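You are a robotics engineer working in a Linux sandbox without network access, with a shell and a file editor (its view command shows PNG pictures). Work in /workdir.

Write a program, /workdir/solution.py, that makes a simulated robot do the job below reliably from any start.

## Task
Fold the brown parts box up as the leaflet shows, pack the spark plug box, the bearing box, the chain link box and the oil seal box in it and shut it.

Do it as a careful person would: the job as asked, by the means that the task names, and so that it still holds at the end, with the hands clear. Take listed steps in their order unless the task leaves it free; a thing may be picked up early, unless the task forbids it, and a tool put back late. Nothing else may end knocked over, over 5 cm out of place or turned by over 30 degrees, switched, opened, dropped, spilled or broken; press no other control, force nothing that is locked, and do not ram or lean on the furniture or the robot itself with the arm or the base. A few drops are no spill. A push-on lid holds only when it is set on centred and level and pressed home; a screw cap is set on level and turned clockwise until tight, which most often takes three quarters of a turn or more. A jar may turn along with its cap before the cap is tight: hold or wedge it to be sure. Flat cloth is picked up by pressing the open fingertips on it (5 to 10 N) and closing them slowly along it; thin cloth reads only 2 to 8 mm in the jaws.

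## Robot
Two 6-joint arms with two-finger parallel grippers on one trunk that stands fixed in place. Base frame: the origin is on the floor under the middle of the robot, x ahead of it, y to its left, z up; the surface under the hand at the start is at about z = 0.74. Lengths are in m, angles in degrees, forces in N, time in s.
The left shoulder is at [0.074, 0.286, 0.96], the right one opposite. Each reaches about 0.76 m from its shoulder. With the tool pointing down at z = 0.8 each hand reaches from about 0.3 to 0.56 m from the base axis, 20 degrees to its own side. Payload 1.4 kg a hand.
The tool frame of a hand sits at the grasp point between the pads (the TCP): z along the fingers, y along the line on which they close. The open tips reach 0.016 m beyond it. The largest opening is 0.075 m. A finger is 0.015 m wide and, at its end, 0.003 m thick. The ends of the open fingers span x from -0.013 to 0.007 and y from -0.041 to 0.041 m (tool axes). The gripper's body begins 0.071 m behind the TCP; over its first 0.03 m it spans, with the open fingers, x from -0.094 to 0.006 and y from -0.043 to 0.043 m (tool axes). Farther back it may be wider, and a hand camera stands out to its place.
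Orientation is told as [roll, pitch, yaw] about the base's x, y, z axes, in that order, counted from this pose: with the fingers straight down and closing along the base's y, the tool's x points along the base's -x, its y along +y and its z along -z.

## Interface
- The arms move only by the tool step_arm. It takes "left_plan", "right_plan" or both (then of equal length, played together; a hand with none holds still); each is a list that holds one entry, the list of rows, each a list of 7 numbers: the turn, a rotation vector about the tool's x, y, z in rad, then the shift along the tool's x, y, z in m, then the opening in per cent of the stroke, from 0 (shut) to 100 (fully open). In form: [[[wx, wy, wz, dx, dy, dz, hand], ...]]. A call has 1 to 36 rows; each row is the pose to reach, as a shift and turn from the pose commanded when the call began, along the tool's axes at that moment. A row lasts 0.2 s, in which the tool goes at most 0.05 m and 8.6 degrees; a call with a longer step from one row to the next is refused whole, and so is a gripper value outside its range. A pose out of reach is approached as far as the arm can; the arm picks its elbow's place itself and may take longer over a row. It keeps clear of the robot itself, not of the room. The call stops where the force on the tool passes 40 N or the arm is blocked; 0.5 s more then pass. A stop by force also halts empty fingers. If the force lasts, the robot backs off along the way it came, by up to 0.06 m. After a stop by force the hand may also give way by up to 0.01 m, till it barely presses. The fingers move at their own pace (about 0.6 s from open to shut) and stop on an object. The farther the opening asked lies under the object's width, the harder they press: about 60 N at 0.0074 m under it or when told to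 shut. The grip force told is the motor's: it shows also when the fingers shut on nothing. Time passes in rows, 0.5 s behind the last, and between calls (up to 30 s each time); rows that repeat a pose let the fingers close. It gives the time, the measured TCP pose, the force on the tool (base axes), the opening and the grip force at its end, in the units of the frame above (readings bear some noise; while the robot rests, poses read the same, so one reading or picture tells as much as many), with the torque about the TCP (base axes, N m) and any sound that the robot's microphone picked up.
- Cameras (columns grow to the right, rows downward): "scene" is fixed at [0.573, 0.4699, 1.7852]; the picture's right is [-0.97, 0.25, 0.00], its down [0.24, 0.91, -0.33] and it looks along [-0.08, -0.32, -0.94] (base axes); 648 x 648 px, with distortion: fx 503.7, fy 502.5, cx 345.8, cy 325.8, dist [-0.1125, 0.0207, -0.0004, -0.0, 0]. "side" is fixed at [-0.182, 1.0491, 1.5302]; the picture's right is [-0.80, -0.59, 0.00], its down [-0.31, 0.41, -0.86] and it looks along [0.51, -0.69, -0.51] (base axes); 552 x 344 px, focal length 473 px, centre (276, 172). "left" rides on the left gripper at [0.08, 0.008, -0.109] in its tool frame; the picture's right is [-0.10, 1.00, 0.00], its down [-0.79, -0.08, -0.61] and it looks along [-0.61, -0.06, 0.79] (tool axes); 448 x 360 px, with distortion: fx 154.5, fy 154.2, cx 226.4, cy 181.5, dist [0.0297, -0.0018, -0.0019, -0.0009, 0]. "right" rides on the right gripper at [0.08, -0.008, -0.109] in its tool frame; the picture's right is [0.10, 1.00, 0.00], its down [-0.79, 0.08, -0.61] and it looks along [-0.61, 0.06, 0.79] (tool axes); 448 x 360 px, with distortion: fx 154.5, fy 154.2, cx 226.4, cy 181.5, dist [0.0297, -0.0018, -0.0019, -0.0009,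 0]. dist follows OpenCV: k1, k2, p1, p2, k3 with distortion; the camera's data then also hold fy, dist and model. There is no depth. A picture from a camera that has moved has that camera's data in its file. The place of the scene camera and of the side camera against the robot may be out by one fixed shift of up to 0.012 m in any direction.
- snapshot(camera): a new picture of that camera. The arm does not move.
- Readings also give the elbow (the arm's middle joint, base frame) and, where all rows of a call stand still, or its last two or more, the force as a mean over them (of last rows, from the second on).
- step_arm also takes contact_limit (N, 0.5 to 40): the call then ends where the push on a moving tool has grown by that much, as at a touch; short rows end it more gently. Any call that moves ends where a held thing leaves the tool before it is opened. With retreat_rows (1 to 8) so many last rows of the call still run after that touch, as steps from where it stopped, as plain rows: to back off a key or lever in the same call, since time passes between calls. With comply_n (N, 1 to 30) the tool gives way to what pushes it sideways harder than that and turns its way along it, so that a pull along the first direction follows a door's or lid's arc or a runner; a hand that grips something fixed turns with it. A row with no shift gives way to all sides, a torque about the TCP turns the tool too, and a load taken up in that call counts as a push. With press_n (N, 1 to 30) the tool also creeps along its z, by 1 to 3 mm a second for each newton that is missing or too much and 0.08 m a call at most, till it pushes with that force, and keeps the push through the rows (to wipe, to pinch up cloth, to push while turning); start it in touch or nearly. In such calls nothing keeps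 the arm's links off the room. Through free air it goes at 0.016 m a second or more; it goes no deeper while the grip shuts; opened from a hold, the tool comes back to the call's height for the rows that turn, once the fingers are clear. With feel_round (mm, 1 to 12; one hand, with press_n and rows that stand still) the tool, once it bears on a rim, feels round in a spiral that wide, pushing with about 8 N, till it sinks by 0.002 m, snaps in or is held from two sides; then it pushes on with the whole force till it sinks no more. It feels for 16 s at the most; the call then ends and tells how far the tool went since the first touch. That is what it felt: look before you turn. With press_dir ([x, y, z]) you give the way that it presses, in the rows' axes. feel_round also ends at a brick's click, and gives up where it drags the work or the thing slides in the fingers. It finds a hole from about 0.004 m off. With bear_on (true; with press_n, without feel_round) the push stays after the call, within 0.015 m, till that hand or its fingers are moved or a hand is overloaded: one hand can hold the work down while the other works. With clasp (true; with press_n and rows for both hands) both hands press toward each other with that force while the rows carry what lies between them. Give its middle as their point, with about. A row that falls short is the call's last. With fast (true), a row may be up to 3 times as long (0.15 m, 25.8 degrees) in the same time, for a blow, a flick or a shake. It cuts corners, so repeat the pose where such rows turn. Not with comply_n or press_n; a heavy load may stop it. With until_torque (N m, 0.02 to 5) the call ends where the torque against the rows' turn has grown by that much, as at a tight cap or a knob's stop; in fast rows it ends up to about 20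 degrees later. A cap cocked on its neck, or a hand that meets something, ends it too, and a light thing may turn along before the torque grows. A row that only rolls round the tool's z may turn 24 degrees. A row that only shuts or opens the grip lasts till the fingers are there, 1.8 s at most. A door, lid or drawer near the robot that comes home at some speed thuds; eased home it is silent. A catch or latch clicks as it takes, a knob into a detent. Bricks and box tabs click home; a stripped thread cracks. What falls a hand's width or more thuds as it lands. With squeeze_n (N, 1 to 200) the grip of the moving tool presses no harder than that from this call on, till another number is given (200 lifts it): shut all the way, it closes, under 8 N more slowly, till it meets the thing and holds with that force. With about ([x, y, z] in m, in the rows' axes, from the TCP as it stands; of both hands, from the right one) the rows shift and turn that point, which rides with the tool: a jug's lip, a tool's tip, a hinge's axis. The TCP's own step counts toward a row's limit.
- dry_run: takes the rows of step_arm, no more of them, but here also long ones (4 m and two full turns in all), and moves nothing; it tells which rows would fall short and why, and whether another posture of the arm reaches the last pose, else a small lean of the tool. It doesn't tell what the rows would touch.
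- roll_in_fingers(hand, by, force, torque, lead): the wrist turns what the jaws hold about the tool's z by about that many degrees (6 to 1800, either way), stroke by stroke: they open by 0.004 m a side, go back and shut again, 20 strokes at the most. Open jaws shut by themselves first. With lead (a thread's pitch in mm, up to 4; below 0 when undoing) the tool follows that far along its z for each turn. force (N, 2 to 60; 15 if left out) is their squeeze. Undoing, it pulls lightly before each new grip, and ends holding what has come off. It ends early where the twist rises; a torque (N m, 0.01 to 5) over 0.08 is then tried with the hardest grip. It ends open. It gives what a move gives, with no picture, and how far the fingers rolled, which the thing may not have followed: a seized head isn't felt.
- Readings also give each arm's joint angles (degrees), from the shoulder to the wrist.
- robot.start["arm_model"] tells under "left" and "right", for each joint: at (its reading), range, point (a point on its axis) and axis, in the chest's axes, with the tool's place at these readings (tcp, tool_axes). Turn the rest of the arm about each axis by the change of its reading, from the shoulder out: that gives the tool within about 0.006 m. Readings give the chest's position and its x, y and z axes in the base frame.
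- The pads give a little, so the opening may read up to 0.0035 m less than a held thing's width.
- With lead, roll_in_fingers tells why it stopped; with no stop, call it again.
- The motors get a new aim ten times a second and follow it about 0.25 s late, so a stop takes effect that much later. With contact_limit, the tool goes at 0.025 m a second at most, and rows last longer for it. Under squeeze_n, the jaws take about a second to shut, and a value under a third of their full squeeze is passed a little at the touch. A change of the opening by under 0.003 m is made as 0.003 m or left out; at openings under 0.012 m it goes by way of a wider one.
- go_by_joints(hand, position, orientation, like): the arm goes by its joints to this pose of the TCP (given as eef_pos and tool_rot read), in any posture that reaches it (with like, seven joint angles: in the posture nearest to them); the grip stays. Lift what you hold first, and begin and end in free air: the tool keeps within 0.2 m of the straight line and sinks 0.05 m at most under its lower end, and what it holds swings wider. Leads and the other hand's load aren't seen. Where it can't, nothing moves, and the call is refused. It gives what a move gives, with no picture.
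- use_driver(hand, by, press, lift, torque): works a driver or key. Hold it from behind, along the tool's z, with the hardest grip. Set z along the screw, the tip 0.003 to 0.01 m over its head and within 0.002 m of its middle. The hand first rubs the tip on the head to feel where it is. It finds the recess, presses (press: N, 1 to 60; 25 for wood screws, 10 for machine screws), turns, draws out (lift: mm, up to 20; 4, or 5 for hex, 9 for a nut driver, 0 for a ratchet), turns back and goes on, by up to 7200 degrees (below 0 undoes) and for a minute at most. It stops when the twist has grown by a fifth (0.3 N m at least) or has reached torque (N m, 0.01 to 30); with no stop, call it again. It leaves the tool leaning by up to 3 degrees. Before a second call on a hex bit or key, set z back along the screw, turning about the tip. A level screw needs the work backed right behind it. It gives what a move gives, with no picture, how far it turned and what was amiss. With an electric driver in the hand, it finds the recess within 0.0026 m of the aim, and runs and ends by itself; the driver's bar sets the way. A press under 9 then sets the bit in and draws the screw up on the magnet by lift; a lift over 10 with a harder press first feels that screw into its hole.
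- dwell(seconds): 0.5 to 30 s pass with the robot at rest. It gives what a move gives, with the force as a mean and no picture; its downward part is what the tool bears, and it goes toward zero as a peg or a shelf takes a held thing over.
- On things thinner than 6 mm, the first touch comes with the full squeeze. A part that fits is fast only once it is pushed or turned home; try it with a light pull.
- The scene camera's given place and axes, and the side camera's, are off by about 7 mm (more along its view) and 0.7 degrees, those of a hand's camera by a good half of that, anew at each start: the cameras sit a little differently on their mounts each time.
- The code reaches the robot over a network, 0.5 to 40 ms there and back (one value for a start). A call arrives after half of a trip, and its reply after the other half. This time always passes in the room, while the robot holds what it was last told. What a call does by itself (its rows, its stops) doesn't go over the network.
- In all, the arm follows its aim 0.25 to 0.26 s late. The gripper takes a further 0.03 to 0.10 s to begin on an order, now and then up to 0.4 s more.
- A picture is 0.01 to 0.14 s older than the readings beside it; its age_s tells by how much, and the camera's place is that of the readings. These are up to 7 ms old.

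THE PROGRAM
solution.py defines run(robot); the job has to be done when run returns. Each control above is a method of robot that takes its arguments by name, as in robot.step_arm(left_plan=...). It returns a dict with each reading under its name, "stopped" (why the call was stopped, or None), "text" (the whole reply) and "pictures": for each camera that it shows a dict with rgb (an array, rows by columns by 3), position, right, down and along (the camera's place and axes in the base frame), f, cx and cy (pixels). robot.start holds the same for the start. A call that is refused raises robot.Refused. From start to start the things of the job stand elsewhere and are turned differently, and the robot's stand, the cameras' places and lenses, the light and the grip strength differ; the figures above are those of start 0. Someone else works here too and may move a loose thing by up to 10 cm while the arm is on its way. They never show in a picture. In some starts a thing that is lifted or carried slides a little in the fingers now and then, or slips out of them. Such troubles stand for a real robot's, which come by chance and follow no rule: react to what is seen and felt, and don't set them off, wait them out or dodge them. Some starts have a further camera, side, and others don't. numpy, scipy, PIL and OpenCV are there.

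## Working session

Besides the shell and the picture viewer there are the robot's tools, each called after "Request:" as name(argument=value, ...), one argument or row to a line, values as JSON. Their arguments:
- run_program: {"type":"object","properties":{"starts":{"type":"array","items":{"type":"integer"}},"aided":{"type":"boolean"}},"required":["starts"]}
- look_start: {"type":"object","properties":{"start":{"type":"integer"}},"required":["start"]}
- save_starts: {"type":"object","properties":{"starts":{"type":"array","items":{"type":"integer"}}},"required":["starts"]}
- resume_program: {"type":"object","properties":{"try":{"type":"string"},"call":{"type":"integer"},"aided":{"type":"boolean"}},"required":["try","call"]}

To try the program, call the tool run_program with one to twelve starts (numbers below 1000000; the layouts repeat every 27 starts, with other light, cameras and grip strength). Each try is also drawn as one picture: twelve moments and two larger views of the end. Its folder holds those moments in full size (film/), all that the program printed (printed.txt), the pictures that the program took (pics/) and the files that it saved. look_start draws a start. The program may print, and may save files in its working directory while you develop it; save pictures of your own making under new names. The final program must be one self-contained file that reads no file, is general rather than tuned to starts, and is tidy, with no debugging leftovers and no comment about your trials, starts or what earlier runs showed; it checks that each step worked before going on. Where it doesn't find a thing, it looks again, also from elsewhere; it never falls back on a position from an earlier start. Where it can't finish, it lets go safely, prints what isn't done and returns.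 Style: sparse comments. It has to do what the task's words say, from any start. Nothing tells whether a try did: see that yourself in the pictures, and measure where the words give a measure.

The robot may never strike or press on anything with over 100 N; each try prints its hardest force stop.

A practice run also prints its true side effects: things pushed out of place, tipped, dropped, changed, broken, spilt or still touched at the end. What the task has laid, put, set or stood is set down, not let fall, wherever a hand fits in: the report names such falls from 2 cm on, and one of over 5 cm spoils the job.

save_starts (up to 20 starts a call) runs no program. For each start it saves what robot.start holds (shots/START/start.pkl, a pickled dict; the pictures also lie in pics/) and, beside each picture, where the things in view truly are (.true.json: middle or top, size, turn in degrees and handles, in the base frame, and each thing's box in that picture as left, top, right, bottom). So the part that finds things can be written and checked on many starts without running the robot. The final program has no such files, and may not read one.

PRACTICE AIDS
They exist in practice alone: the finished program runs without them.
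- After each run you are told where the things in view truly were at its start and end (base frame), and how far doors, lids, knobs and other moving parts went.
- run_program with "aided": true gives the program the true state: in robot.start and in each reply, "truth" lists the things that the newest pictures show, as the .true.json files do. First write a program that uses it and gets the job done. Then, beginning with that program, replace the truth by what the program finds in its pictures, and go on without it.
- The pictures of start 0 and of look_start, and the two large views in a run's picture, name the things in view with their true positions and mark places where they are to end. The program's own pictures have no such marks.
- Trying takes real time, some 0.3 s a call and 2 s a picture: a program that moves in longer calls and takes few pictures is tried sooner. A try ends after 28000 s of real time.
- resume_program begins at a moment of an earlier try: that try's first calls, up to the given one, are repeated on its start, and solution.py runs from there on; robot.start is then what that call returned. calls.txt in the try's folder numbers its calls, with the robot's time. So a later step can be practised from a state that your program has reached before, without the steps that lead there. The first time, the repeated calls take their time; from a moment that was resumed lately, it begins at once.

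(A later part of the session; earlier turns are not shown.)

Request:
run_program(
  starts=[4,8,11,12,13,14,15,16],
  aided=true,
)

```text
start 4: the program ran to its end; ended at 724 s after 427 calls; force stops 0; side effects: none; picture: runs/083_start4/film.png
truly, at the start (base frame, m): brown parts box middle [0.429, 0.095, 0.741], turned -72.0 degrees; spark plug box middle [0.447, -0.147, 0.76], turned -132.0 degrees; brown parts box inside top [0.431, 0.096, 0.743], turned -72.0 degrees; bearing box middle [0.389, -0.21, 0.758], turned -132.0 degrees; chain link box middle [0.532, -0.225, 0.758], turned -132.0 degrees; oil seal box middle [0.475, -0.288, 0.757], turned -132.0 degrees; brown parts box inner wall middle [0.282, 0.048, 0.741], turned to -0.0 degrees (shut 90.0, open 0.0); brown parts box wall top middle [0.309, 0.057, 0.741], turned to -0.0 degrees (shut 90.0, open 0.0); brown parts box front wall middle [0.336, 0.066, 0.741], turned to -0.0 degrees (shut 90.0, open 0.0); order board middle [0.459, -0.219, 0.744], turned -132.0 degrees; brown parts box right front ear middle [0.373, -0.051, 0.741], turned to -0.0 degrees (shut 90.0, open 0.0); brown parts box left front ear middle [0.299, 0.182, 0.741], turned to -0.0 degrees (shut 90.0, open 0.0); brown parts box right side middle [0.466, -0.021, 0.741], turned to 0.0 degrees (shut 90.0, open 0.0); brown parts box left side middle [0.392, 0.212, 0.741], turned to 0.0 degrees (shut 90.0, open 0.0); brown parts box back wall middle [0.522, 0.125, 0.741], turned to -0.0 degrees (shut 90.0, open 0.0); brown parts box right back ear middle [0.558, 0.008, 0.741], turned to 0.0 degrees (shut 90.0, open 0.0)
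truly, at the end (base frame, m): brown parts box middle [0.337, 0.008, 0.741], turned -81.0 degrees; spark plug box middle [0.298, 0.042, 0.754], turned 9.0 degrees; brown parts box inside top [0.339, 0.009, 0.743], turned -81.0 degrees; chain link box middle [0.379, 0.008, 0.752], turned 9.0 degrees; oil seal box middle [0.328, -0.041, 0.751], turned 9.0 degrees; brown parts box left side middle [0.322, 0.104, 0.767], turned to 89.9 degrees (shut 90.0, open 0.0); brown parts box left lid wing middle [0.327, 0.098, 0.771], turned to 94.7 degrees (shut 90.0, open 0.0); brown parts box left front ear middle [0.259, 0.064, 0.767], turned to 89.6 degrees (shut 90.0, open 0.0); order board middle [0.459, -0.219, 0.744], turned -132.0 degrees; brown parts box right front ear middle [0.281, -0.068, 0.766], turned to 89.6 degrees (shut 90.0, open 0.0); brown parts box right side middle [0.353, -0.086, 0.767], turned to 91.5 degrees (shut 90.0, open 0.0); brown parts box right lid wing middle [0.356, -0.08, 0.771], turned to 94.4 degrees (shut 90.0, open 0.0); brown parts box left back ear middle [0.394, 0.087, 0.767], turned to 89.5 degrees (shut 90.0, open 0.0); brown parts box wall top middle [0.27, -0.003, 0.792], turned to 91.8 degrees (shut 90.0, open 0.0); brown parts box lid middle [0.344, 0.01, 0.791], turned to 93.9 degrees (shut 90.0, open 0.0); brown parts box lid flap middle [0.278, -0.001, 0.768], turned to 85.8 degrees (shut 90.0, open 0.0)
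truly, parts that move: brown parts box inner wall turns from 90 (shut) to 0 (open) degrees: -0 at the start, -0 to 108.7 on the way, 87.4 at the end; brown parts box wall top turns from 90 (shut) to 0 (open) degrees: -0 at the start, -0 to 98.1 on the way, 91.8 at the end; brown parts box front wall turns from 90 (shut) to 0 (open) degrees: -0 at the start, -0 to 90.5 on the way, 89.4 at the end; brown parts box right front ear turns from 90 (shut) to 0 (open) degrees: -0 at the start, -76.6 to 149.7 on the way, 89.6 at the end; brown parts box left front ear turns from 90 (shut) to 0 (open) degrees: -0 at the start, -78.9 to 158.6 on the way, 89.6 at the end; brown parts box right side turns from 90 (shut) to 0 (open) degrees: 0 at the start, 0 to 160.5 on the way, 91.5 at the end; brown parts box left side turns from 90 (shut) to 0 (open) degrees: 0 at the start, 0 to 161.5 on the way, 89.9 at the end; brown parts box back wall turns from 90 (shut) to 0 (open) degrees: -0 at the start, -3 to 90.5 on the way, 87.6 at the end

start 8: the program ran to its end; ended at 827 s after 528 calls; force stops 1, the hardest at 40 N; side effects: none; picture: runs/083_start8/film.png
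truly, at the start (base frame, m): brown parts box middle [0.42, 0.176, 0.741], turned 23.0 degrees; spark plug box middle [0.422, -0.169, 0.76], turned -141.0 degrees; brown parts box inside top [0.419, 0.178, 0.743], turned 23.0 degrees; bearing box middle [0.356, -0.223, 0.758], turned -141.0 degrees; chain link box middle [0.496, -0.259, 0.758], turned -141.0 degrees; oil seal box middle [0.43, -0.313, 0.757], turned -141.0 degrees; brown parts box left side middle [0.307, 0.128, 0.741], turned to 0.0 degrees (shut 90.0, open 0.0); brown parts box left front ear middle [0.345, 0.039, 0.741], turned to -0.0 degrees (shut 90.0, open 0.0); order board middle [0.424, -0.242, 0.744], turned -141.0 degrees; brown parts box front wall middle [0.458, 0.087, 0.741], turned to -0.0 degrees (shut 90.0, open 0.0); brown parts box left back ear middle [0.269, 0.218, 0.741], turned to 0.0 degrees (shut 90.0, open 0.0); brown parts box wall top middle [0.469, 0.06, 0.741], turned to -0.0 degrees (shut 90.0, open 0.0); brown parts box inner wall middle [0.48, 0.034, 0.741], turned to 0.0 degrees (shut 90.0, open 0.0); brown parts box back wall middle [0.381, 0.266, 0.741], turned to -0.0 degrees (shut 90.0, open 0.0); brown parts box left lid wing middle [0.242, 0.31, 0.741], turned to 0.0 degrees (shut 90.0, open 0.0); brown parts box right side middle [0.532, 0.224, 0.741], turned to 0.0 degrees (shut 90.0, open 0.0)
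truly, at the end (base frame, m): brown parts box middle [0.381, 0.02, 0.741], turned -92.0 degrees; spark plug box middle [0.35, 0.05, 0.754], turned -2.0 degrees; brown parts box inside top [0.383, 0.02, 0.743], turned -92.0 degrees; bearing box middle [0.406, 0.067, 0.752], turned -92.0 degrees; chain link box middle [0.421, 0.007, 0.752], turned -2.0 degrees; oil seal box middle [0.362, -0.03, 0.751], turned -4.0 degrees; order board middle [0.424, -0.242, 0.744], turned -141.0 degrees; brown parts box left front ear middle [0.315, 0.09, 0.767], turned to 89.6 degrees (shut 90.0, open 0.0); brown parts box left side middle [0.384, 0.117, 0.767], turned to 90.4 degrees (shut 90.0, open 0.0); brown parts box left lid wing middle [0.389, 0.111, 0.771], turned to 94.6 degrees (shut 90.0, open 0.0); brown parts box right side middle [0.378, -0.075, 0.767], turned to 91.5 degrees (shut 90.0, open 0.0); brown parts box right lid wing middle [0.383, -0.071, 0.771], turned to 92.1 degrees (shut 90.0, open 0.0); brown parts box right front ear middle [0.311, -0.044, 0.766], turned to 89.6 degrees (shut 90.0, open 0.0); brown parts box wall top middle [0.313, 0.023, 0.792], turned to 93.3 degrees (shut 90.0, open 0.0); brown parts box front wall middle [0.309, 0.023, 0.767], turned to 89.5 degrees (shut 90.0, open 0.0); brown parts box inner wall middle [0.317, 0.023, 0.767], turned to 85.9 degrees (shut 90.0, open 0.0)
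truly, parts that move: brown parts box left side turns from 90 (shut) to 0 (open) degrees: 0 at the start, 0 to 161.5 on the way, 90.4 at the end; brown parts box left front ear turns from 90 (shut) to 0 (open) degrees: -0 at the start, -78.9 to 157.7 on the way, 89.6 at the end; brown parts box front wall turns from 90 (shut) to 0 (open) degrees: -0 at the start, -0 to 90.6 on the way, 89.5 at the end; brown parts box left back ear turns from 90 (shut) to 0 (open) degrees: 0 at the start, -78.9 to 158.4 on the way, 89.5 at the end; brown parts box wall top turns from 90 (shut) to 0 (open) degrees: -0 at the start, -0 to 97.8 on the way, 93.3 at the end; brown parts box inner wall turns from 90 (shut) to 0 (open) degrees: 0 at the start, 0 to 109.4 on the way, 85.9 at the end; brown parts box back wall turns from 90 (shut) to 0 (open) degrees: -0 at the start, -1.1 to 90.5 on the way, 87.6 at the end; brown parts box left lid wing turns from 90 (shut) to 0 (open) degrees: 0 at the start, 0 to 172 on the way, 94.6 at the end
raise the back wall: the arm stopped: stopped in row 6 (left hand): the force on the tool passed its limit at 40 N (the readings are from after the stop); the commanded pose is now the measured one

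start 11: the program ran to its end; ended at 781 s after 509 calls; force stops 0; side effects: none; picture: runs/083_start11/film.png
truly, at the start (base frame, m): brown parts box middle [0.404, 0.118, 0.741], turned -10.0 degrees; spark plug box middle [0.36, -0.341, 0.76], turned -11.0 degrees; brown parts box inside top [0.404, 0.12, 0.743], turned -10.0 degrees; bearing box middle [0.444, -0.357, 0.758], turned -11.0 degrees; chain link box middle [0.381, -0.227, 0.758], turned -11.0 degrees; oil seal box middle [0.465, -0.243, 0.757], turned -11.0 degrees; brown parts box left front ear middle [0.266, 0.043, 0.741], turned to -0.0 degrees (shut 90.0, open 0.0); brown parts box left side middle [0.283, 0.139, 0.741], turned to 0.0 degrees (shut 90.0, open 0.0); brown parts box front wall middle [0.387, 0.022, 0.741], turned to -0.0 degrees (shut 90.0, open 0.0); brown parts box wall top middle [0.381, -0.006, 0.741], turned to -0.0 degrees (shut 90.0, open 0.0); brown parts box inner wall middle [0.377, -0.034, 0.741], turned to -0.0 degrees (shut 90.0, open 0.0); order board middle [0.415, -0.292, 0.744], turned -11.0 degrees; brown parts box left back ear middle [0.301, 0.235, 0.741], turned to 0.0 degrees (shut 90.0, open 0.0); brown parts box back wall middle [0.421, 0.214, 0.741], turned to -0.0 degrees (shut 90.0, open 0.0); brown parts box right front ear middle [0.507, 0.001, 0.741], turned to -0.0 degrees (shut 90.0, open 0.0); brown parts box right side middle [0.524, 0.096, 0.741], turned to 0.0 degrees (shut 90.0, open 0.0)
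truly, at the end (base frame, m): brown parts box middle [0.391, -0.004, 0.741], turned -92.0 degrees; brown parts box inside top [0.393, -0.004, 0.743], turned -92.0 degrees; oil seal box middle [0.372, -0.05, 0.751], turned -2.0 degrees; order board middle [0.415, -0.292, 0.744], turned -11.0 degrees; brown parts box right side middle [0.388, -0.1, 0.767], turned to 91.5 degrees (shut 90.0, open 0.0); brown parts box right lid wing middle [0.392, -0.095, 0.773], turned to 94.3 degrees (shut 90.0, open 0.0); brown parts box right front ear middle [0.321, -0.068, 0.766], turned to 89.6 degrees (shut 90.0, open 0.0); brown parts box left front ear middle [0.325, 0.065, 0.767], turned to 89.6 degrees (shut 90.0, open 0.0); brown parts box left side middle [0.394, 0.092, 0.767], turned to 90.4 degrees (shut 90.0, open 0.0); brown parts box left lid wing middle [0.398, 0.086, 0.773], turned to 94.4 degrees (shut 90.0, open 0.0); brown parts box wall top middle [0.323, -0.002, 0.793], turned to 90.4 degrees (shut 90.0, open 0.0); brown parts box right back ear middle [0.457, -0.074, 0.766], turned to 89.5 degrees (shut 90.0, open 0.0); brown parts box front wall middle [0.319, -0.002, 0.767], turned to 89.4 degrees (shut 90.0, open 0.0); brown parts box lid flap middle [0.331, -0.002, 0.771], turned to 87.0 degrees (shut 90.0, open 0.0); brown parts box inner wall middle [0.326, -0.002, 0.767], turned to 88.8 degrees (shut 90.0, open 0.0); brown parts box left back ear middle [0.462, 0.061, 0.767], turned to 89.5 degrees (shut 90.0, open 0.0)
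truly, parts that move: brown parts box left front ear turns from 90 (shut) to 0 (open) degrees: -0 at the start, -78.9 to 156.8 on the way, 89.6 at the end; brown parts box left side turns from 90 (shut) to 0 (open) degrees: 0 at the start, 0 to 161.5 on the way, 90.4 at the end; brown parts box front wall turns from 90 (shut) to 0 (open) degrees: -0 at the start, -0 to 90.5 on the way, 89.4 at the end; brown parts box wall top turns from 90 (shut) to 0 (open) degrees: -0 at the start, -0 to 98.1 on the way, 90.4 at the end; brown parts box inner wall turns from 90 (shut) to 0 (open) degrees: -0 at the start, -0 to 110.2 on the way, 88.8 at the end; brown parts box left back ear turns from 90 (shut) to 0 (open) degrees: 0 at the start, -78.9 to 158.4 on the way, 89.5 at the end; brown parts box back wall turns from 90 (shut) to 0 (open) degrees: -0 at the start, -1.1 to 90.5 on the way, 87.5 at the end; brown parts box right front ear turns from 90 (shut) to 0 (open) degrees: -0 at the start, -76.8 to 155.8 on the way, 89.6 at the end

start 12: the program ran to its end; ended at 765 s after 479 calls; force stops 0; side effects: none; picture: runs/083_start12/film.png
truly, at the start (base frame, m): brown parts box middle [0.408, 0.23, 0.741], turned -157.0 degrees; spark plug box middle [0.458, -0.211, 0.76], turned 156.0 degrees; brown parts box inside top [0.408, 0.229, 0.743], turned -157.0 degrees; bearing box middle [0.38, -0.176, 0.758], turned 156.0 degrees; chain link box middle [0.411, -0.317, 0.758], turned 156.0 degrees; oil seal box middle [0.333, -0.282, 0.757], turned 156.0 degrees; brown parts box right back ear middle [0.333, 0.094, 0.741], turned to 0.0 degrees (shut 90.0, open 0.0); brown parts box right lid wing middle [0.38, 0.01, 0.741],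 turned to 0.0 degrees (shut 90.0, open 0.0); order board middle [0.393, -0.246, 0.744], turned 156.0 degrees; brown parts box right side middle [0.295, 0.183, 0.741], turned to 0.0 degrees (shut 90.0, open 0.0); brown parts box back wall middle [0.446, 0.141, 0.741], turned to -0.0 degrees (shut 90.0, open 0.0); brown parts box lid middle [0.481, 0.056, 0.741], turned to 0.0 degrees (shut 90.0, open 0.0); brown parts box right front ear middle [0.257, 0.272, 0.741], turned to -0.0 degrees (shut 90.0, open 0.0); brown parts box lid flap middle [0.515, -0.025, 0.741], turned to 0.0 degrees (shut 90.0, open 0.0); brown parts box front wall middle [0.37, 0.32, 0.741], turned to -0.0 degrees (shut 90.0, open 0.0); brown parts box left lid wing middle [0.585, 0.096, 0.741], turned to 0.0 degrees (shut 90.0, open 0.0)
truly, at the end (base frame, m): brown parts box middle [0.389, 0.012, 0.741], turned -91.0 degrees; spark plug box middle [0.36, 0.049, 0.754], turned 178.0 degrees; brown parts box inside top [0.391, 0.012, 0.743], turned -91.0 degrees; bearing box middle [0.411, 0.065, 0.752], turned -91.0 degrees; chain link box middle [0.43, 0.006, 0.752], turned 179.0 degrees; oil seal box middle [0.371, -0.031, 0.751], turned 179.0 degrees; order board middle [0.393, -0.246, 0.744], turned 156.0 degrees; brown parts box left front ear middle [0.322, 0.081, 0.767], turned to 89.6 degrees (shut 90.0, open 0.0); brown parts box left side middle [0.391, 0.109, 0.767], turned to 90.3 degrees (shut 90.0, open 0.0); brown parts box left lid wing middle [0.396, 0.103, 0.77], turned to 93.5 degrees (shut 90.0, open 0.0); brown parts box right side middle [0.387, -0.083, 0.767], turned to 91.5 degrees (shut 90.0, open 0.0); brown parts box right front ear middle [0.319, -0.053, 0.766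], turned to 89.6 degrees (shut 90.0, open 0.0); brown parts box right lid wing middle [0.392, -0.079, 0.77], turned to 91.6 degrees (shut 90.0, open 0.0); brown parts box wall top middle [0.321, 0.014, 0.793], turned to 80.3 degrees (shut 90.0, open 0.0); brown parts box front wall middle [0.317, 0.014, 0.767], turned to 89.5 degrees (shut 90.0, open 0.0); brown parts box inner wall middle [0.324, 0.014, 0.769], turned to 98.7 degrees (shut 90.0, open 0.0)
truly, parts that move: brown parts box right back ear turns from 90 (shut) to 0 (open) degrees: 0 at the start, -77 to 155.9 on the way, 89.5 at the end; brown parts box right lid wing turns from 90 (shut) to 0 (open) degrees: 0 at the start, 0 to 172 on the way, 91.6 at the end; brown parts box right side turns from 90 (shut) to 0 (open) degrees: 0 at the start, 0 to 160.6 on the way, 91.5 at the end; brown parts box back wall turns from 90 (shut) to 0 (open) degrees: -0 at the start, -1.1 to 90.5 on the way, 87.7 at the end; brown parts box lid turns from 90 (shut) to 0 (open) degrees: 0 at the start, -0.1 to 95.1 on the way, 95.1 at the end; brown parts box right front ear turns from 90 (shut) to 0 (open) degrees: -0 at the start, -77 to 155.6 on the way, 89.6 at the end; brown parts box lid flap turns from 90 (shut) to 0 (open) degrees: 0 at the start, 0 to 108.4 on the way, 84.6 at the end; brown parts box front wall turns from 90 (shut) to 0 (open) degrees: -0 at the start, -0 to 90.6 on the way, 89.5 at the end

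start 13: the program ran to its end; ended at 836 s after 553 calls; force stops 0; side effects: none; picture: runs/083_start13/film.png
truly, at the start (base frame, m): brown parts box middle [0.463, 0.1, 0.741], turned 17.0 degrees; spark plug box middle [0.582, -0.263, 0.76], turned 128.0 degrees; brown parts box inside top [0.463, 0.102, 0.743], turned 17.0 degrees; bearing box middle [0.529, -0.196, 0.758], turned 128.0 degrees; chain link box middle [0.491, -0.335, 0.758], turned 128.0 degrees; oil seal box middle [0.438, -0.268, 0.757], turned 128.0 degrees; brown parts box left side middle [0.347, 0.065, 0.741], turned to 0.0 degrees (shut 90.0, open 0.0); brown parts box left back ear middle [0.318, 0.157, 0.741], turned to 0.0 degrees (shut 90.0, open 0.0); brown parts box left front ear middle [0.375, -0.029, 0.741], turned to -0.0 degrees (shut 90.0, open 0.0); brown parts box left lid wing middle [0.301, 0.252, 0.741], turned to 0.0 degrees (shut 90.0, open 0.0); brown parts box back wall middle [0.435, 0.193, 0.741], turned to -0.0 degrees (shut 90.0, open 0.0); brown parts box front wall middle [0.492, 0.007, 0.741], turned to -0.0 degrees (shut 90.0, open 0.0); brown parts box wall top middle [0.5, -0.02, 0.741], turned to -0.0 degrees (shut 90.0, open 0.0); brown parts box inner wall middle [0.509, -0.048, 0.741], turned to -0.0 degrees (shut 90.0, open 0.0); brown parts box lid middle [0.408, 0.281, 0.741], turned to 0.0 degrees (shut 90.0, open 0.0); brown parts box right side middle [0.58, 0.136, 0.741], turned to 0.0 degrees (shut 90.0, open 0.0)
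truly, at the end (base frame, m): brown parts box middle [0.375, -0.004, 0.741], turned -85.0 degrees; spark plug box middle [0.343, 0.024, 0.754], turned -176.0 degrees; brown parts box inside top [0.377, -0.004, 0.743], turned -85.0 degrees; bearing box middle [0.395, 0.044, 0.752], turned -176.0 degrees; chain link box middle [0.418, -0.012, 0.752], turned -175.0 degrees; oil seal box middle [0.361, -0.053, 0.751], turned -175.0 degrees; brown parts box right front ear middle [0.313, -0.076, 0.766], turned to 89.6 degrees (shut 90.0, open 0.0); brown parts box right side middle [0.383, -0.1, 0.767], turned to 91.0 degrees (shut 90.0, open 0.0); brown parts box right lid wing middle [0.386, -0.094, 0.774], turned to 94.8 degrees (shut 90.0, open 0.0); brown parts box left side middle [0.367, 0.092, 0.767], turned to 90.5 degrees (shut 90.0, open 0.0); brown parts box left lid wing middle [0.372, 0.087, 0.774], turned to 94.4 degrees (shut 90.0, open 0.0); order board middle [0.509, -0.264, 0.744], turned 128.0 degrees; brown parts box left front ear middle [0.302, 0.057, 0.767], turned to 89.6 degrees (shut 90.0, open 0.0); brown parts box wall top middle [0.307, -0.01, 0.793], turned to 84.0 degrees (shut 90.0, open 0.0); brown parts box lid flap middle [0.315, -0.009, 0.774], turned to 88.0 degrees (shut 90.0, open 0.0); brown parts box front wall middle [0.304, -0.01, 0.767], turned to 89.5 degrees (shut 90.0, open 0.0)
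truly, parts that move: brown parts box left side turns from 90 (shut) to 0 (open) degrees: 0 at the start, 0 to 161.4 on the way, 90.5 at the end; brown parts box left back ear turns from 90 (shut) to 0 (open) degrees: 0 at the start, -78.9 to 158.9 on the way, 89.6 at the end; brown parts box left front ear turns from 90 (shut) to 0 (open) degrees: -0 at the start, -78.9 to 155.9 on the way, 89.6 at the end; brown parts box left lid wing turns from 90 (shut) to 0 (open) degrees: 0 at the start, 0 to 172 on the way, 94.4 at the end; brown parts box back wall turns from 90 (shut) to 0 (open) degrees: -0 at the start, -1.2 to 90.5 on the way, 87.5 at the end; brown parts box front wall turns from 90 (shut) to 0 (open) degrees: -0 at the start, -0 to 90.6 on the way, 89.5 at the end; brown parts box wall top turns from 90 (shut) to 0 (open) degrees: -0 at the start, -0 to 98.1 on the way, 84 at the end; brown parts box inner wall turns from 90 (shut) to 0 (open) degrees: -0 at the start, -0 to 107.1 on the way, 95.2 at the end
pack the bearing box: the bearing box isn't in the fingers

start 14: the program ran to its end; ended at 735 s after 457 calls; force stops 0; side effects: none; picture: runs/083_start14/film.png
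truly, at the start (base frame, m): brown parts box middle [0.437, 0.197, 0.741], turned -14.0 degrees; spark plug box middle [0.353, -0.316, 0.76], turned -36.0 degrees; brown parts box inside top [0.438, 0.199, 0.743], turned -14.0 degrees; bearing box middle [0.421, -0.366, 0.758], turned -36.0 degrees; chain link box middle [0.421, -0.222, 0.758], turned -36.0 degrees; oil seal box middle [0.49, -0.273, 0.757], turned -36.0 degrees; brown parts box left front ear middle [0.296, 0.131, 0.741], turned to -0.0 degrees (shut 90.0, open 0.0); brown parts box inner wall middle [0.401, 0.047, 0.741], turned to -0.0 degrees (shut 90.0, open 0.0); brown parts box wall top middle [0.408, 0.074, 0.741], turned to -0.0 degrees (shut 90.0, open 0.0); brown parts box front wall middle [0.414, 0.103, 0.741], turned to -0.0 degrees (shut 90.0, open 0.0); brown parts box left side middle [0.318, 0.226, 0.741], turned to 0.0 degrees (shut 90.0, open 0.0); brown parts box right front ear middle [0.533, 0.074, 0.741], turned to -0.0 degrees (shut 90.0, open 0.0); brown parts box left back ear middle [0.341, 0.32, 0.741], turned to 0.0 degrees (shut 90.0, open 0.0); brown parts box right side middle [0.556, 0.168, 0.741], turned to 0.0 degrees (shut 90.0, open 0.0); order board middle [0.423, -0.296, 0.744], turned -36.0 degrees; brown parts box back wall middle [0.46, 0.292, 0.741], turned to -0.0 degrees (shut 90.0, open 0.0)
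truly, at the end (base frame, m): brown parts box middle [0.345, -0.001, 0.741], turned -87.0 degrees; spark plug box middle [0.313, 0.032, 0.754], turned 3.0 degrees; bearing box middle [0.364, 0.047, 0.752], turned 92.0 degrees; chain link box middle [0.387, -0.011, 0.752], turned 4.0 degrees; oil seal box middle [0.33, -0.051, 0.751], turned 3.0 degrees; order board middle [0.423, -0.296, 0.744], turned -36.0 degrees; brown parts box left side middle [0.34, 0.095, 0.767], turned to 90.5 degrees (shut 90.0, open 0.0); brown parts box left lid wing middle [0.344, 0.09, 0.773], turned to 94.3 degrees (shut 90.0, open 0.0); brown parts box right side middle [0.35, -0.096, 0.767], turned to 91.5 degrees (shut 90.0, open 0.0); brown parts box right lid wing middle [0.354, -0.091, 0.773], turned to 95.1 degrees (shut 90.0, open 0.0); brown parts box right front ear middle [0.28, -0.071, 0.766], turned to 89.6 degrees (shut 90.0, open 0.0); brown parts box left front ear middle [0.273, 0.063, 0.767], turned to 89.6 degrees (shut 90.0, open 0.0); brown parts box left back ear middle [0.41, 0.07, 0.767], turned to 90.1 degrees (shut 90.0, open 0.0); brown parts box wall top middle [0.277, -0.004, 0.793], turned to 86.5 degrees (shut 90.0, open 0.0); brown parts box right back ear middle [0.417, -0.064, 0.766], turned to 89.6 degrees (shut 90.0, open 0.0); brown parts box front wall middle [0.273, -0.004, 0.767], turned to 89.4 degrees (shut 90.0, open 0.0)
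truly, parts that move: brown parts box left front ear turns from 90 (shut) to 0 (open) degrees: -0 at the start, -78.9 to 156.9 on the way, 89.6 at the end; brown parts box inner wall turns from 90 (shut) to 0 (open) degrees: -0 at the start, -0 to 110.4 on the way, 92.7 at the end; brown parts box wall top turns from 90 (shut) to 0 (open) degrees: -0 at the start, -0 to 98.1 on the way, 86.5 at the end; brown parts box front wall turns from 90 (shut) to 0 (open) degrees: -0 at the start, -0 to 90.6 on the way, 89.4 at the end; brown parts box left side turns from 90 (shut) to 0 (open) degrees: 0 at the start, 0 to 161.6 on the way, 90.5 at the end; brown parts box right front ear turns from 90 (shut) to 0 (open) degrees: -0 at the start, -77.4 to 155.3 on the way, 89.6 at the end; brown parts box left back ear turns from 90 (shut) to 0 (open) degrees: 0 at the start, -78.9 to 159.7 on the way, 90.1 at the end; brown parts box right side turns from 90 (shut) to 0 (open) degrees: 0 at the start, 0 to 160.7 on the way, 91.5 at the end

start 15: the program ran to its end; ended at 799 s after 493 calls; force stops 1, the hardest at 40 N; side effects: none; picture: runs/083_start15/film.png
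truly, at the start (base frame, m): brown parts box middle [0.366, 0.126, 0.741], turned -62.0 degrees; spark plug box middle [0.52, -0.188, 0.76], turned 140.0 degrees; brown parts box inside top [0.367, 0.126, 0.743], turned -62.0 degrees; bearing box middle [0.455, -0.133, 0.758], turned 140.0 degrees; chain link box middle [0.445, -0.277, 0.758], turned 140.0 degrees; oil seal box middle [0.38, -0.222, 0.757], turned 140.0 degrees; brown parts box front wall middle [0.28, 0.08, 0.741], turned to -0.0 degrees (shut 90.0, open 0.0); brown parts box wall top middle [0.254, 0.067, 0.741], turned to -0.0 degrees (shut 90.0, open 0.0); brown parts box inner wall middle [0.229, 0.053, 0.741], turned to -0.0 degrees (shut 90.0, open 0.0); brown parts box right front ear middle [0.337, -0.028, 0.741], turned to -0.0 degrees (shut 90.0, open 0.0); brown parts box right side middle [0.423, 0.018, 0.741], turned to 0.0 degrees (shut 90.0, open 0.0); brown parts box left front ear middle [0.223, 0.188, 0.741], turned to -0.0 degrees (shut 90.0, open 0.0); brown parts box left side middle [0.309, 0.234, 0.741], turned to 0.0 degrees (shut 90.0, open 0.0); brown parts box back wall middle [0.452, 0.171, 0.741], turned to -0.0 degrees (shut 90.0, open 0.0); order board middle [0.448, -0.203, 0.744], turned 140.0 degrees; brown parts box right back ear middle [0.508, 0.063, 0.741], turned to 0.0 degrees (shut 90.0, open 0.0)
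truly, at the end (base frame, m): brown parts box middle [0.357, 0.038, 0.741], turned -89.0 degrees; spark plug box middle [0.325, 0.07, 0.754], turned -180.0 degrees; brown parts box inside top [0.359, 0.038, 0.743], turned -89.0 degrees; bearing box middle [0.378, 0.087, 0.752], turned -179.0 degrees; oil seal box middle [0.34, -0.012, 0.751], turned -179.0 degrees; brown parts box left side middle [0.355, 0.134, 0.767], turned to 90.3 degrees (shut 90.0, open 0.0); brown parts box left lid wing middle [0.36, 0.129, 0.771], turned to 94.2 degrees (shut 90.0, open 0.0); brown parts box left front ear middle [0.288, 0.104, 0.767], turned to 89.6 degrees (shut 90.0, open 0.0); order board middle [0.448, -0.203, 0.744], turned 140.0 degrees; brown parts box wall top middle [0.289, 0.037, 0.793], turned to 90.0 degrees (shut 90.0, open 0.0); brown parts box left back ear middle [0.424, 0.107, 0.767], turned to 89.5 degrees (shut 90.0, open 0.0); brown parts box right side middle [0.359, -0.058, 0.767], turned to 91.5 degrees (shut 90.0, open 0.0); brown parts box front wall middle [0.285, 0.037, 0.767], turned to 89.4 degrees (shut 90.0, open 0.0); brown parts box inner wall middle [0.293, 0.037, 0.767], turned to 89.2 degrees (shut 90.0, open 0.0); brown parts box lid flap middle [0.297, 0.037, 0.767], turned to 85.7 degrees (shut 90.0, open 0.0); brown parts box right lid wing middle [0.363, -0.053, 0.771], turned to 91.9 degrees (shut 90.0, open 0.0)
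truly, parts that move: brown parts box front wall turns from 90 (shut) to 0 (open) degrees: -0 at the start, -0 to 90.6 on the way, 89.4 at the end; brown parts box wall top turns from 90 (shut) to 0 (open) degrees: -0 at the start, -0 to 98.1 on the way, 90 at the end; brown parts box inner wall turns from 90 (shut) to 0 (open) degrees: -0 at the start, -0 to 109.7 on the way, 89.2 at the end; brown parts box right front ear turns from 90 (shut) to 0 (open) degrees: -0 at the start, -77.1 to 156.3 on the way, 89.6 at the end; brown parts box right side turns from 90 (shut) to 0 (open) degrees: 0 at the start, 0 to 160.7 on the way, 91.5 at the end; brown parts box left front ear turns from 90 (shut) to 0 (open) degrees: -0 at the start, -78.9 to 157.8 on the way, 89.6 at the end; brown parts box left side turns from 90 (shut) to 0 (open) degrees: 0 at the start, 0 to 161.7 on the way, 90.3 at the end; brown parts box back wall turns from 90 (shut) to 0 (open) degrees: -0 at the start, -1.1 to 90.5 on the way, 87.7 at the end
raise the back wall: the arm stopped: stopped in row 6 (left hand): the force on the tool passed its limit at 40 N (the readings are from after the stop); the commanded pose is now the measured one

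start 16: the program ran to its end; ended at 714 s after 450 calls; force stops 0; side effects: none; picture: runs/083_start16/film.png
truly, at the start (base frame, m): brown parts box middle [0.454, 0.242, 0.741], turned -172.0 degrees; spark plug box middle [0.535, -0.229, 0.76], turned -66.0 degrees; brown parts box inside top [0.454, 0.24, 0.743], turned -172.0 degrees; bearing box middle [0.569, -0.307, 0.758], turned -66.0 degrees; chain link box middle [0.641, -0.183, 0.758], turned -66.0 degrees; oil seal box middle [0.675, -0.26, 0.757], turned -66.0 degrees; brown parts box right back ear middle [0.346, 0.13, 0.741], turned to 0.0 degrees (shut 90.0, open 0.0); brown parts box right lid wing middle [0.37, 0.036, 0.741], turned to 0.0 degrees (shut 90.0, open 0.0); brown parts box right side middle [0.333, 0.225, 0.741], turned to 0.0 degrees (shut 90.0, open 0.0); brown parts box back wall middle [0.467, 0.146, 0.741], turned to -0.0 degrees (shut 90.0, open 0.0); brown parts box lid middle [0.48, 0.054, 0.741], turned to 0.0 degrees (shut 90.0, open 0.0); brown parts box lid flap middle [0.492, -0.032, 0.741], turned to 0.0 degrees (shut 90.0, open 0.0); brown parts box right front ear middle [0.32, 0.322, 0.741], turned to -0.0 degrees (shut 90.0, open 0.0); brown parts box left lid wing middle [0.59, 0.066, 0.741], turned to 0.0 degrees (shut 90.0, open 0.0); brown parts box left back ear middle [0.588, 0.163, 0.741], turned to 0.0 degrees (shut 90.0, open 0.0); brown parts box front wall middle [0.441, 0.338, 0.741], turned to -0.0 degrees (shut 90.0, open 0.0)
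truly, at the end (base frame, m): brown parts box middle [0.365, -0.005, 0.741], turned -85.0 degrees; brown parts box inside top [0.367, -0.005, 0.743], turned -85.0 degrees; chain link box middle [0.408, -0.015, 0.752], turned 5.0 degrees; oil seal box middle [0.353, -0.06, 0.751], turned 4.0 degrees; brown parts box left side middle [0.357, 0.091, 0.767], turned to 90.4 degrees (shut 90.0, open 0.0); brown parts box left lid wing middle [0.362, 0.086, 0.772], turned to 94.1 degrees (shut 90.0, open 0.0); brown parts box right front ear middle [0.303, -0.077, 0.766], turned to 89.6 degrees (shut 90.0, open 0.0); brown parts box right side middle [0.373, -0.101, 0.767], turned to 91.5 degrees (shut 90.0, open 0.0); brown parts box right lid wing middle [0.377, -0.095, 0.772], turned to 93.5 degrees (shut 90.0, open 0.0); brown parts box left front ear middle [0.291, 0.056, 0.767], turned to 89.6 degrees (shut 90.0, open 0.0); brown parts box left back ear middle [0.428, 0.068, 0.767], turned to 89.9 degrees (shut 90.0, open 0.0); brown parts box wall top middle [0.297, -0.011, 0.793], turned to 83.2 degrees (shut 90.0, open 0.0); brown parts box front wall middle [0.294, -0.011, 0.767], turned to 89.5 degrees (shut 90.0, open 0.0); brown parts box inner wall middle [0.301, -0.011, 0.768], turned to 95.9 degrees (shut 90.0, open 0.0); brown parts box lid flap middle [0.305, -0.01, 0.768], turned to 86.2 degrees (shut 90.0, open 0.0); brown parts box right back ear middle [0.439, -0.066, 0.766], turned to 90.0 degrees (shut 90.0, open 0.0)
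truly, parts that move: brown parts box right back ear turns from 90 (shut) to 0 (open) degrees: 0 at the start, -77.9 to 156.8 on the way, 90 at the end; brown parts box right lid wing turns from 90 (shut) to 0 (open) degrees: 0 at the start, 0 to 172 on the way, 93.5 at the end; brown parts box right side turns from 90 (shut) to 0 (open) degrees: 0 at the start, 0 to 160.9 on the way, 91.5 at the end; brown parts box back wall turns from 90 (shut) to 0 (open) degrees: -0 at the start, -1.2 to 90.5 on the way, 87.6 at the end; brown parts box lid turns from 90 (shut) to 0 (open) degrees: 0 at the start, -0.8 to 93.6 on the way, 93.6 at the end; brown parts box lid flap turns from 90 (shut) to 0 (open) degrees: 0 at the start, 0 to 110.4 on the way, 86.2 at the end; brown parts box right front ear turns from 90 (shut) to 0 (open) degrees: -0 at the start, -77.9 to 158.9 on the way, 89.6 at the end; brown parts box left lid wing turns from 90 (shut) to 0 (open) degrees: 0 at the start, 0 to 172 on the way, 94.1 at the end
```

```bash
cd /workdir && ls && wc -l src/* && ls dev && ls -d */ | head -30
```

```text
dev
pics
runs
shots
solution.py
src
start0
      0 src/__pycache__
    110 src/a_geom.py
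     68 src/b_card.py
    305 src/c_arm.py
    269 src/d_eye.py
    120 src/e_table.py
    234 src/f_bench.py
    182 src/g_place.py
    222 src/h_fold.py
    226 src/i_shut.py
    105 src/j_run.py
   1841 totalwc: src/__pycache__: Is a directory
```

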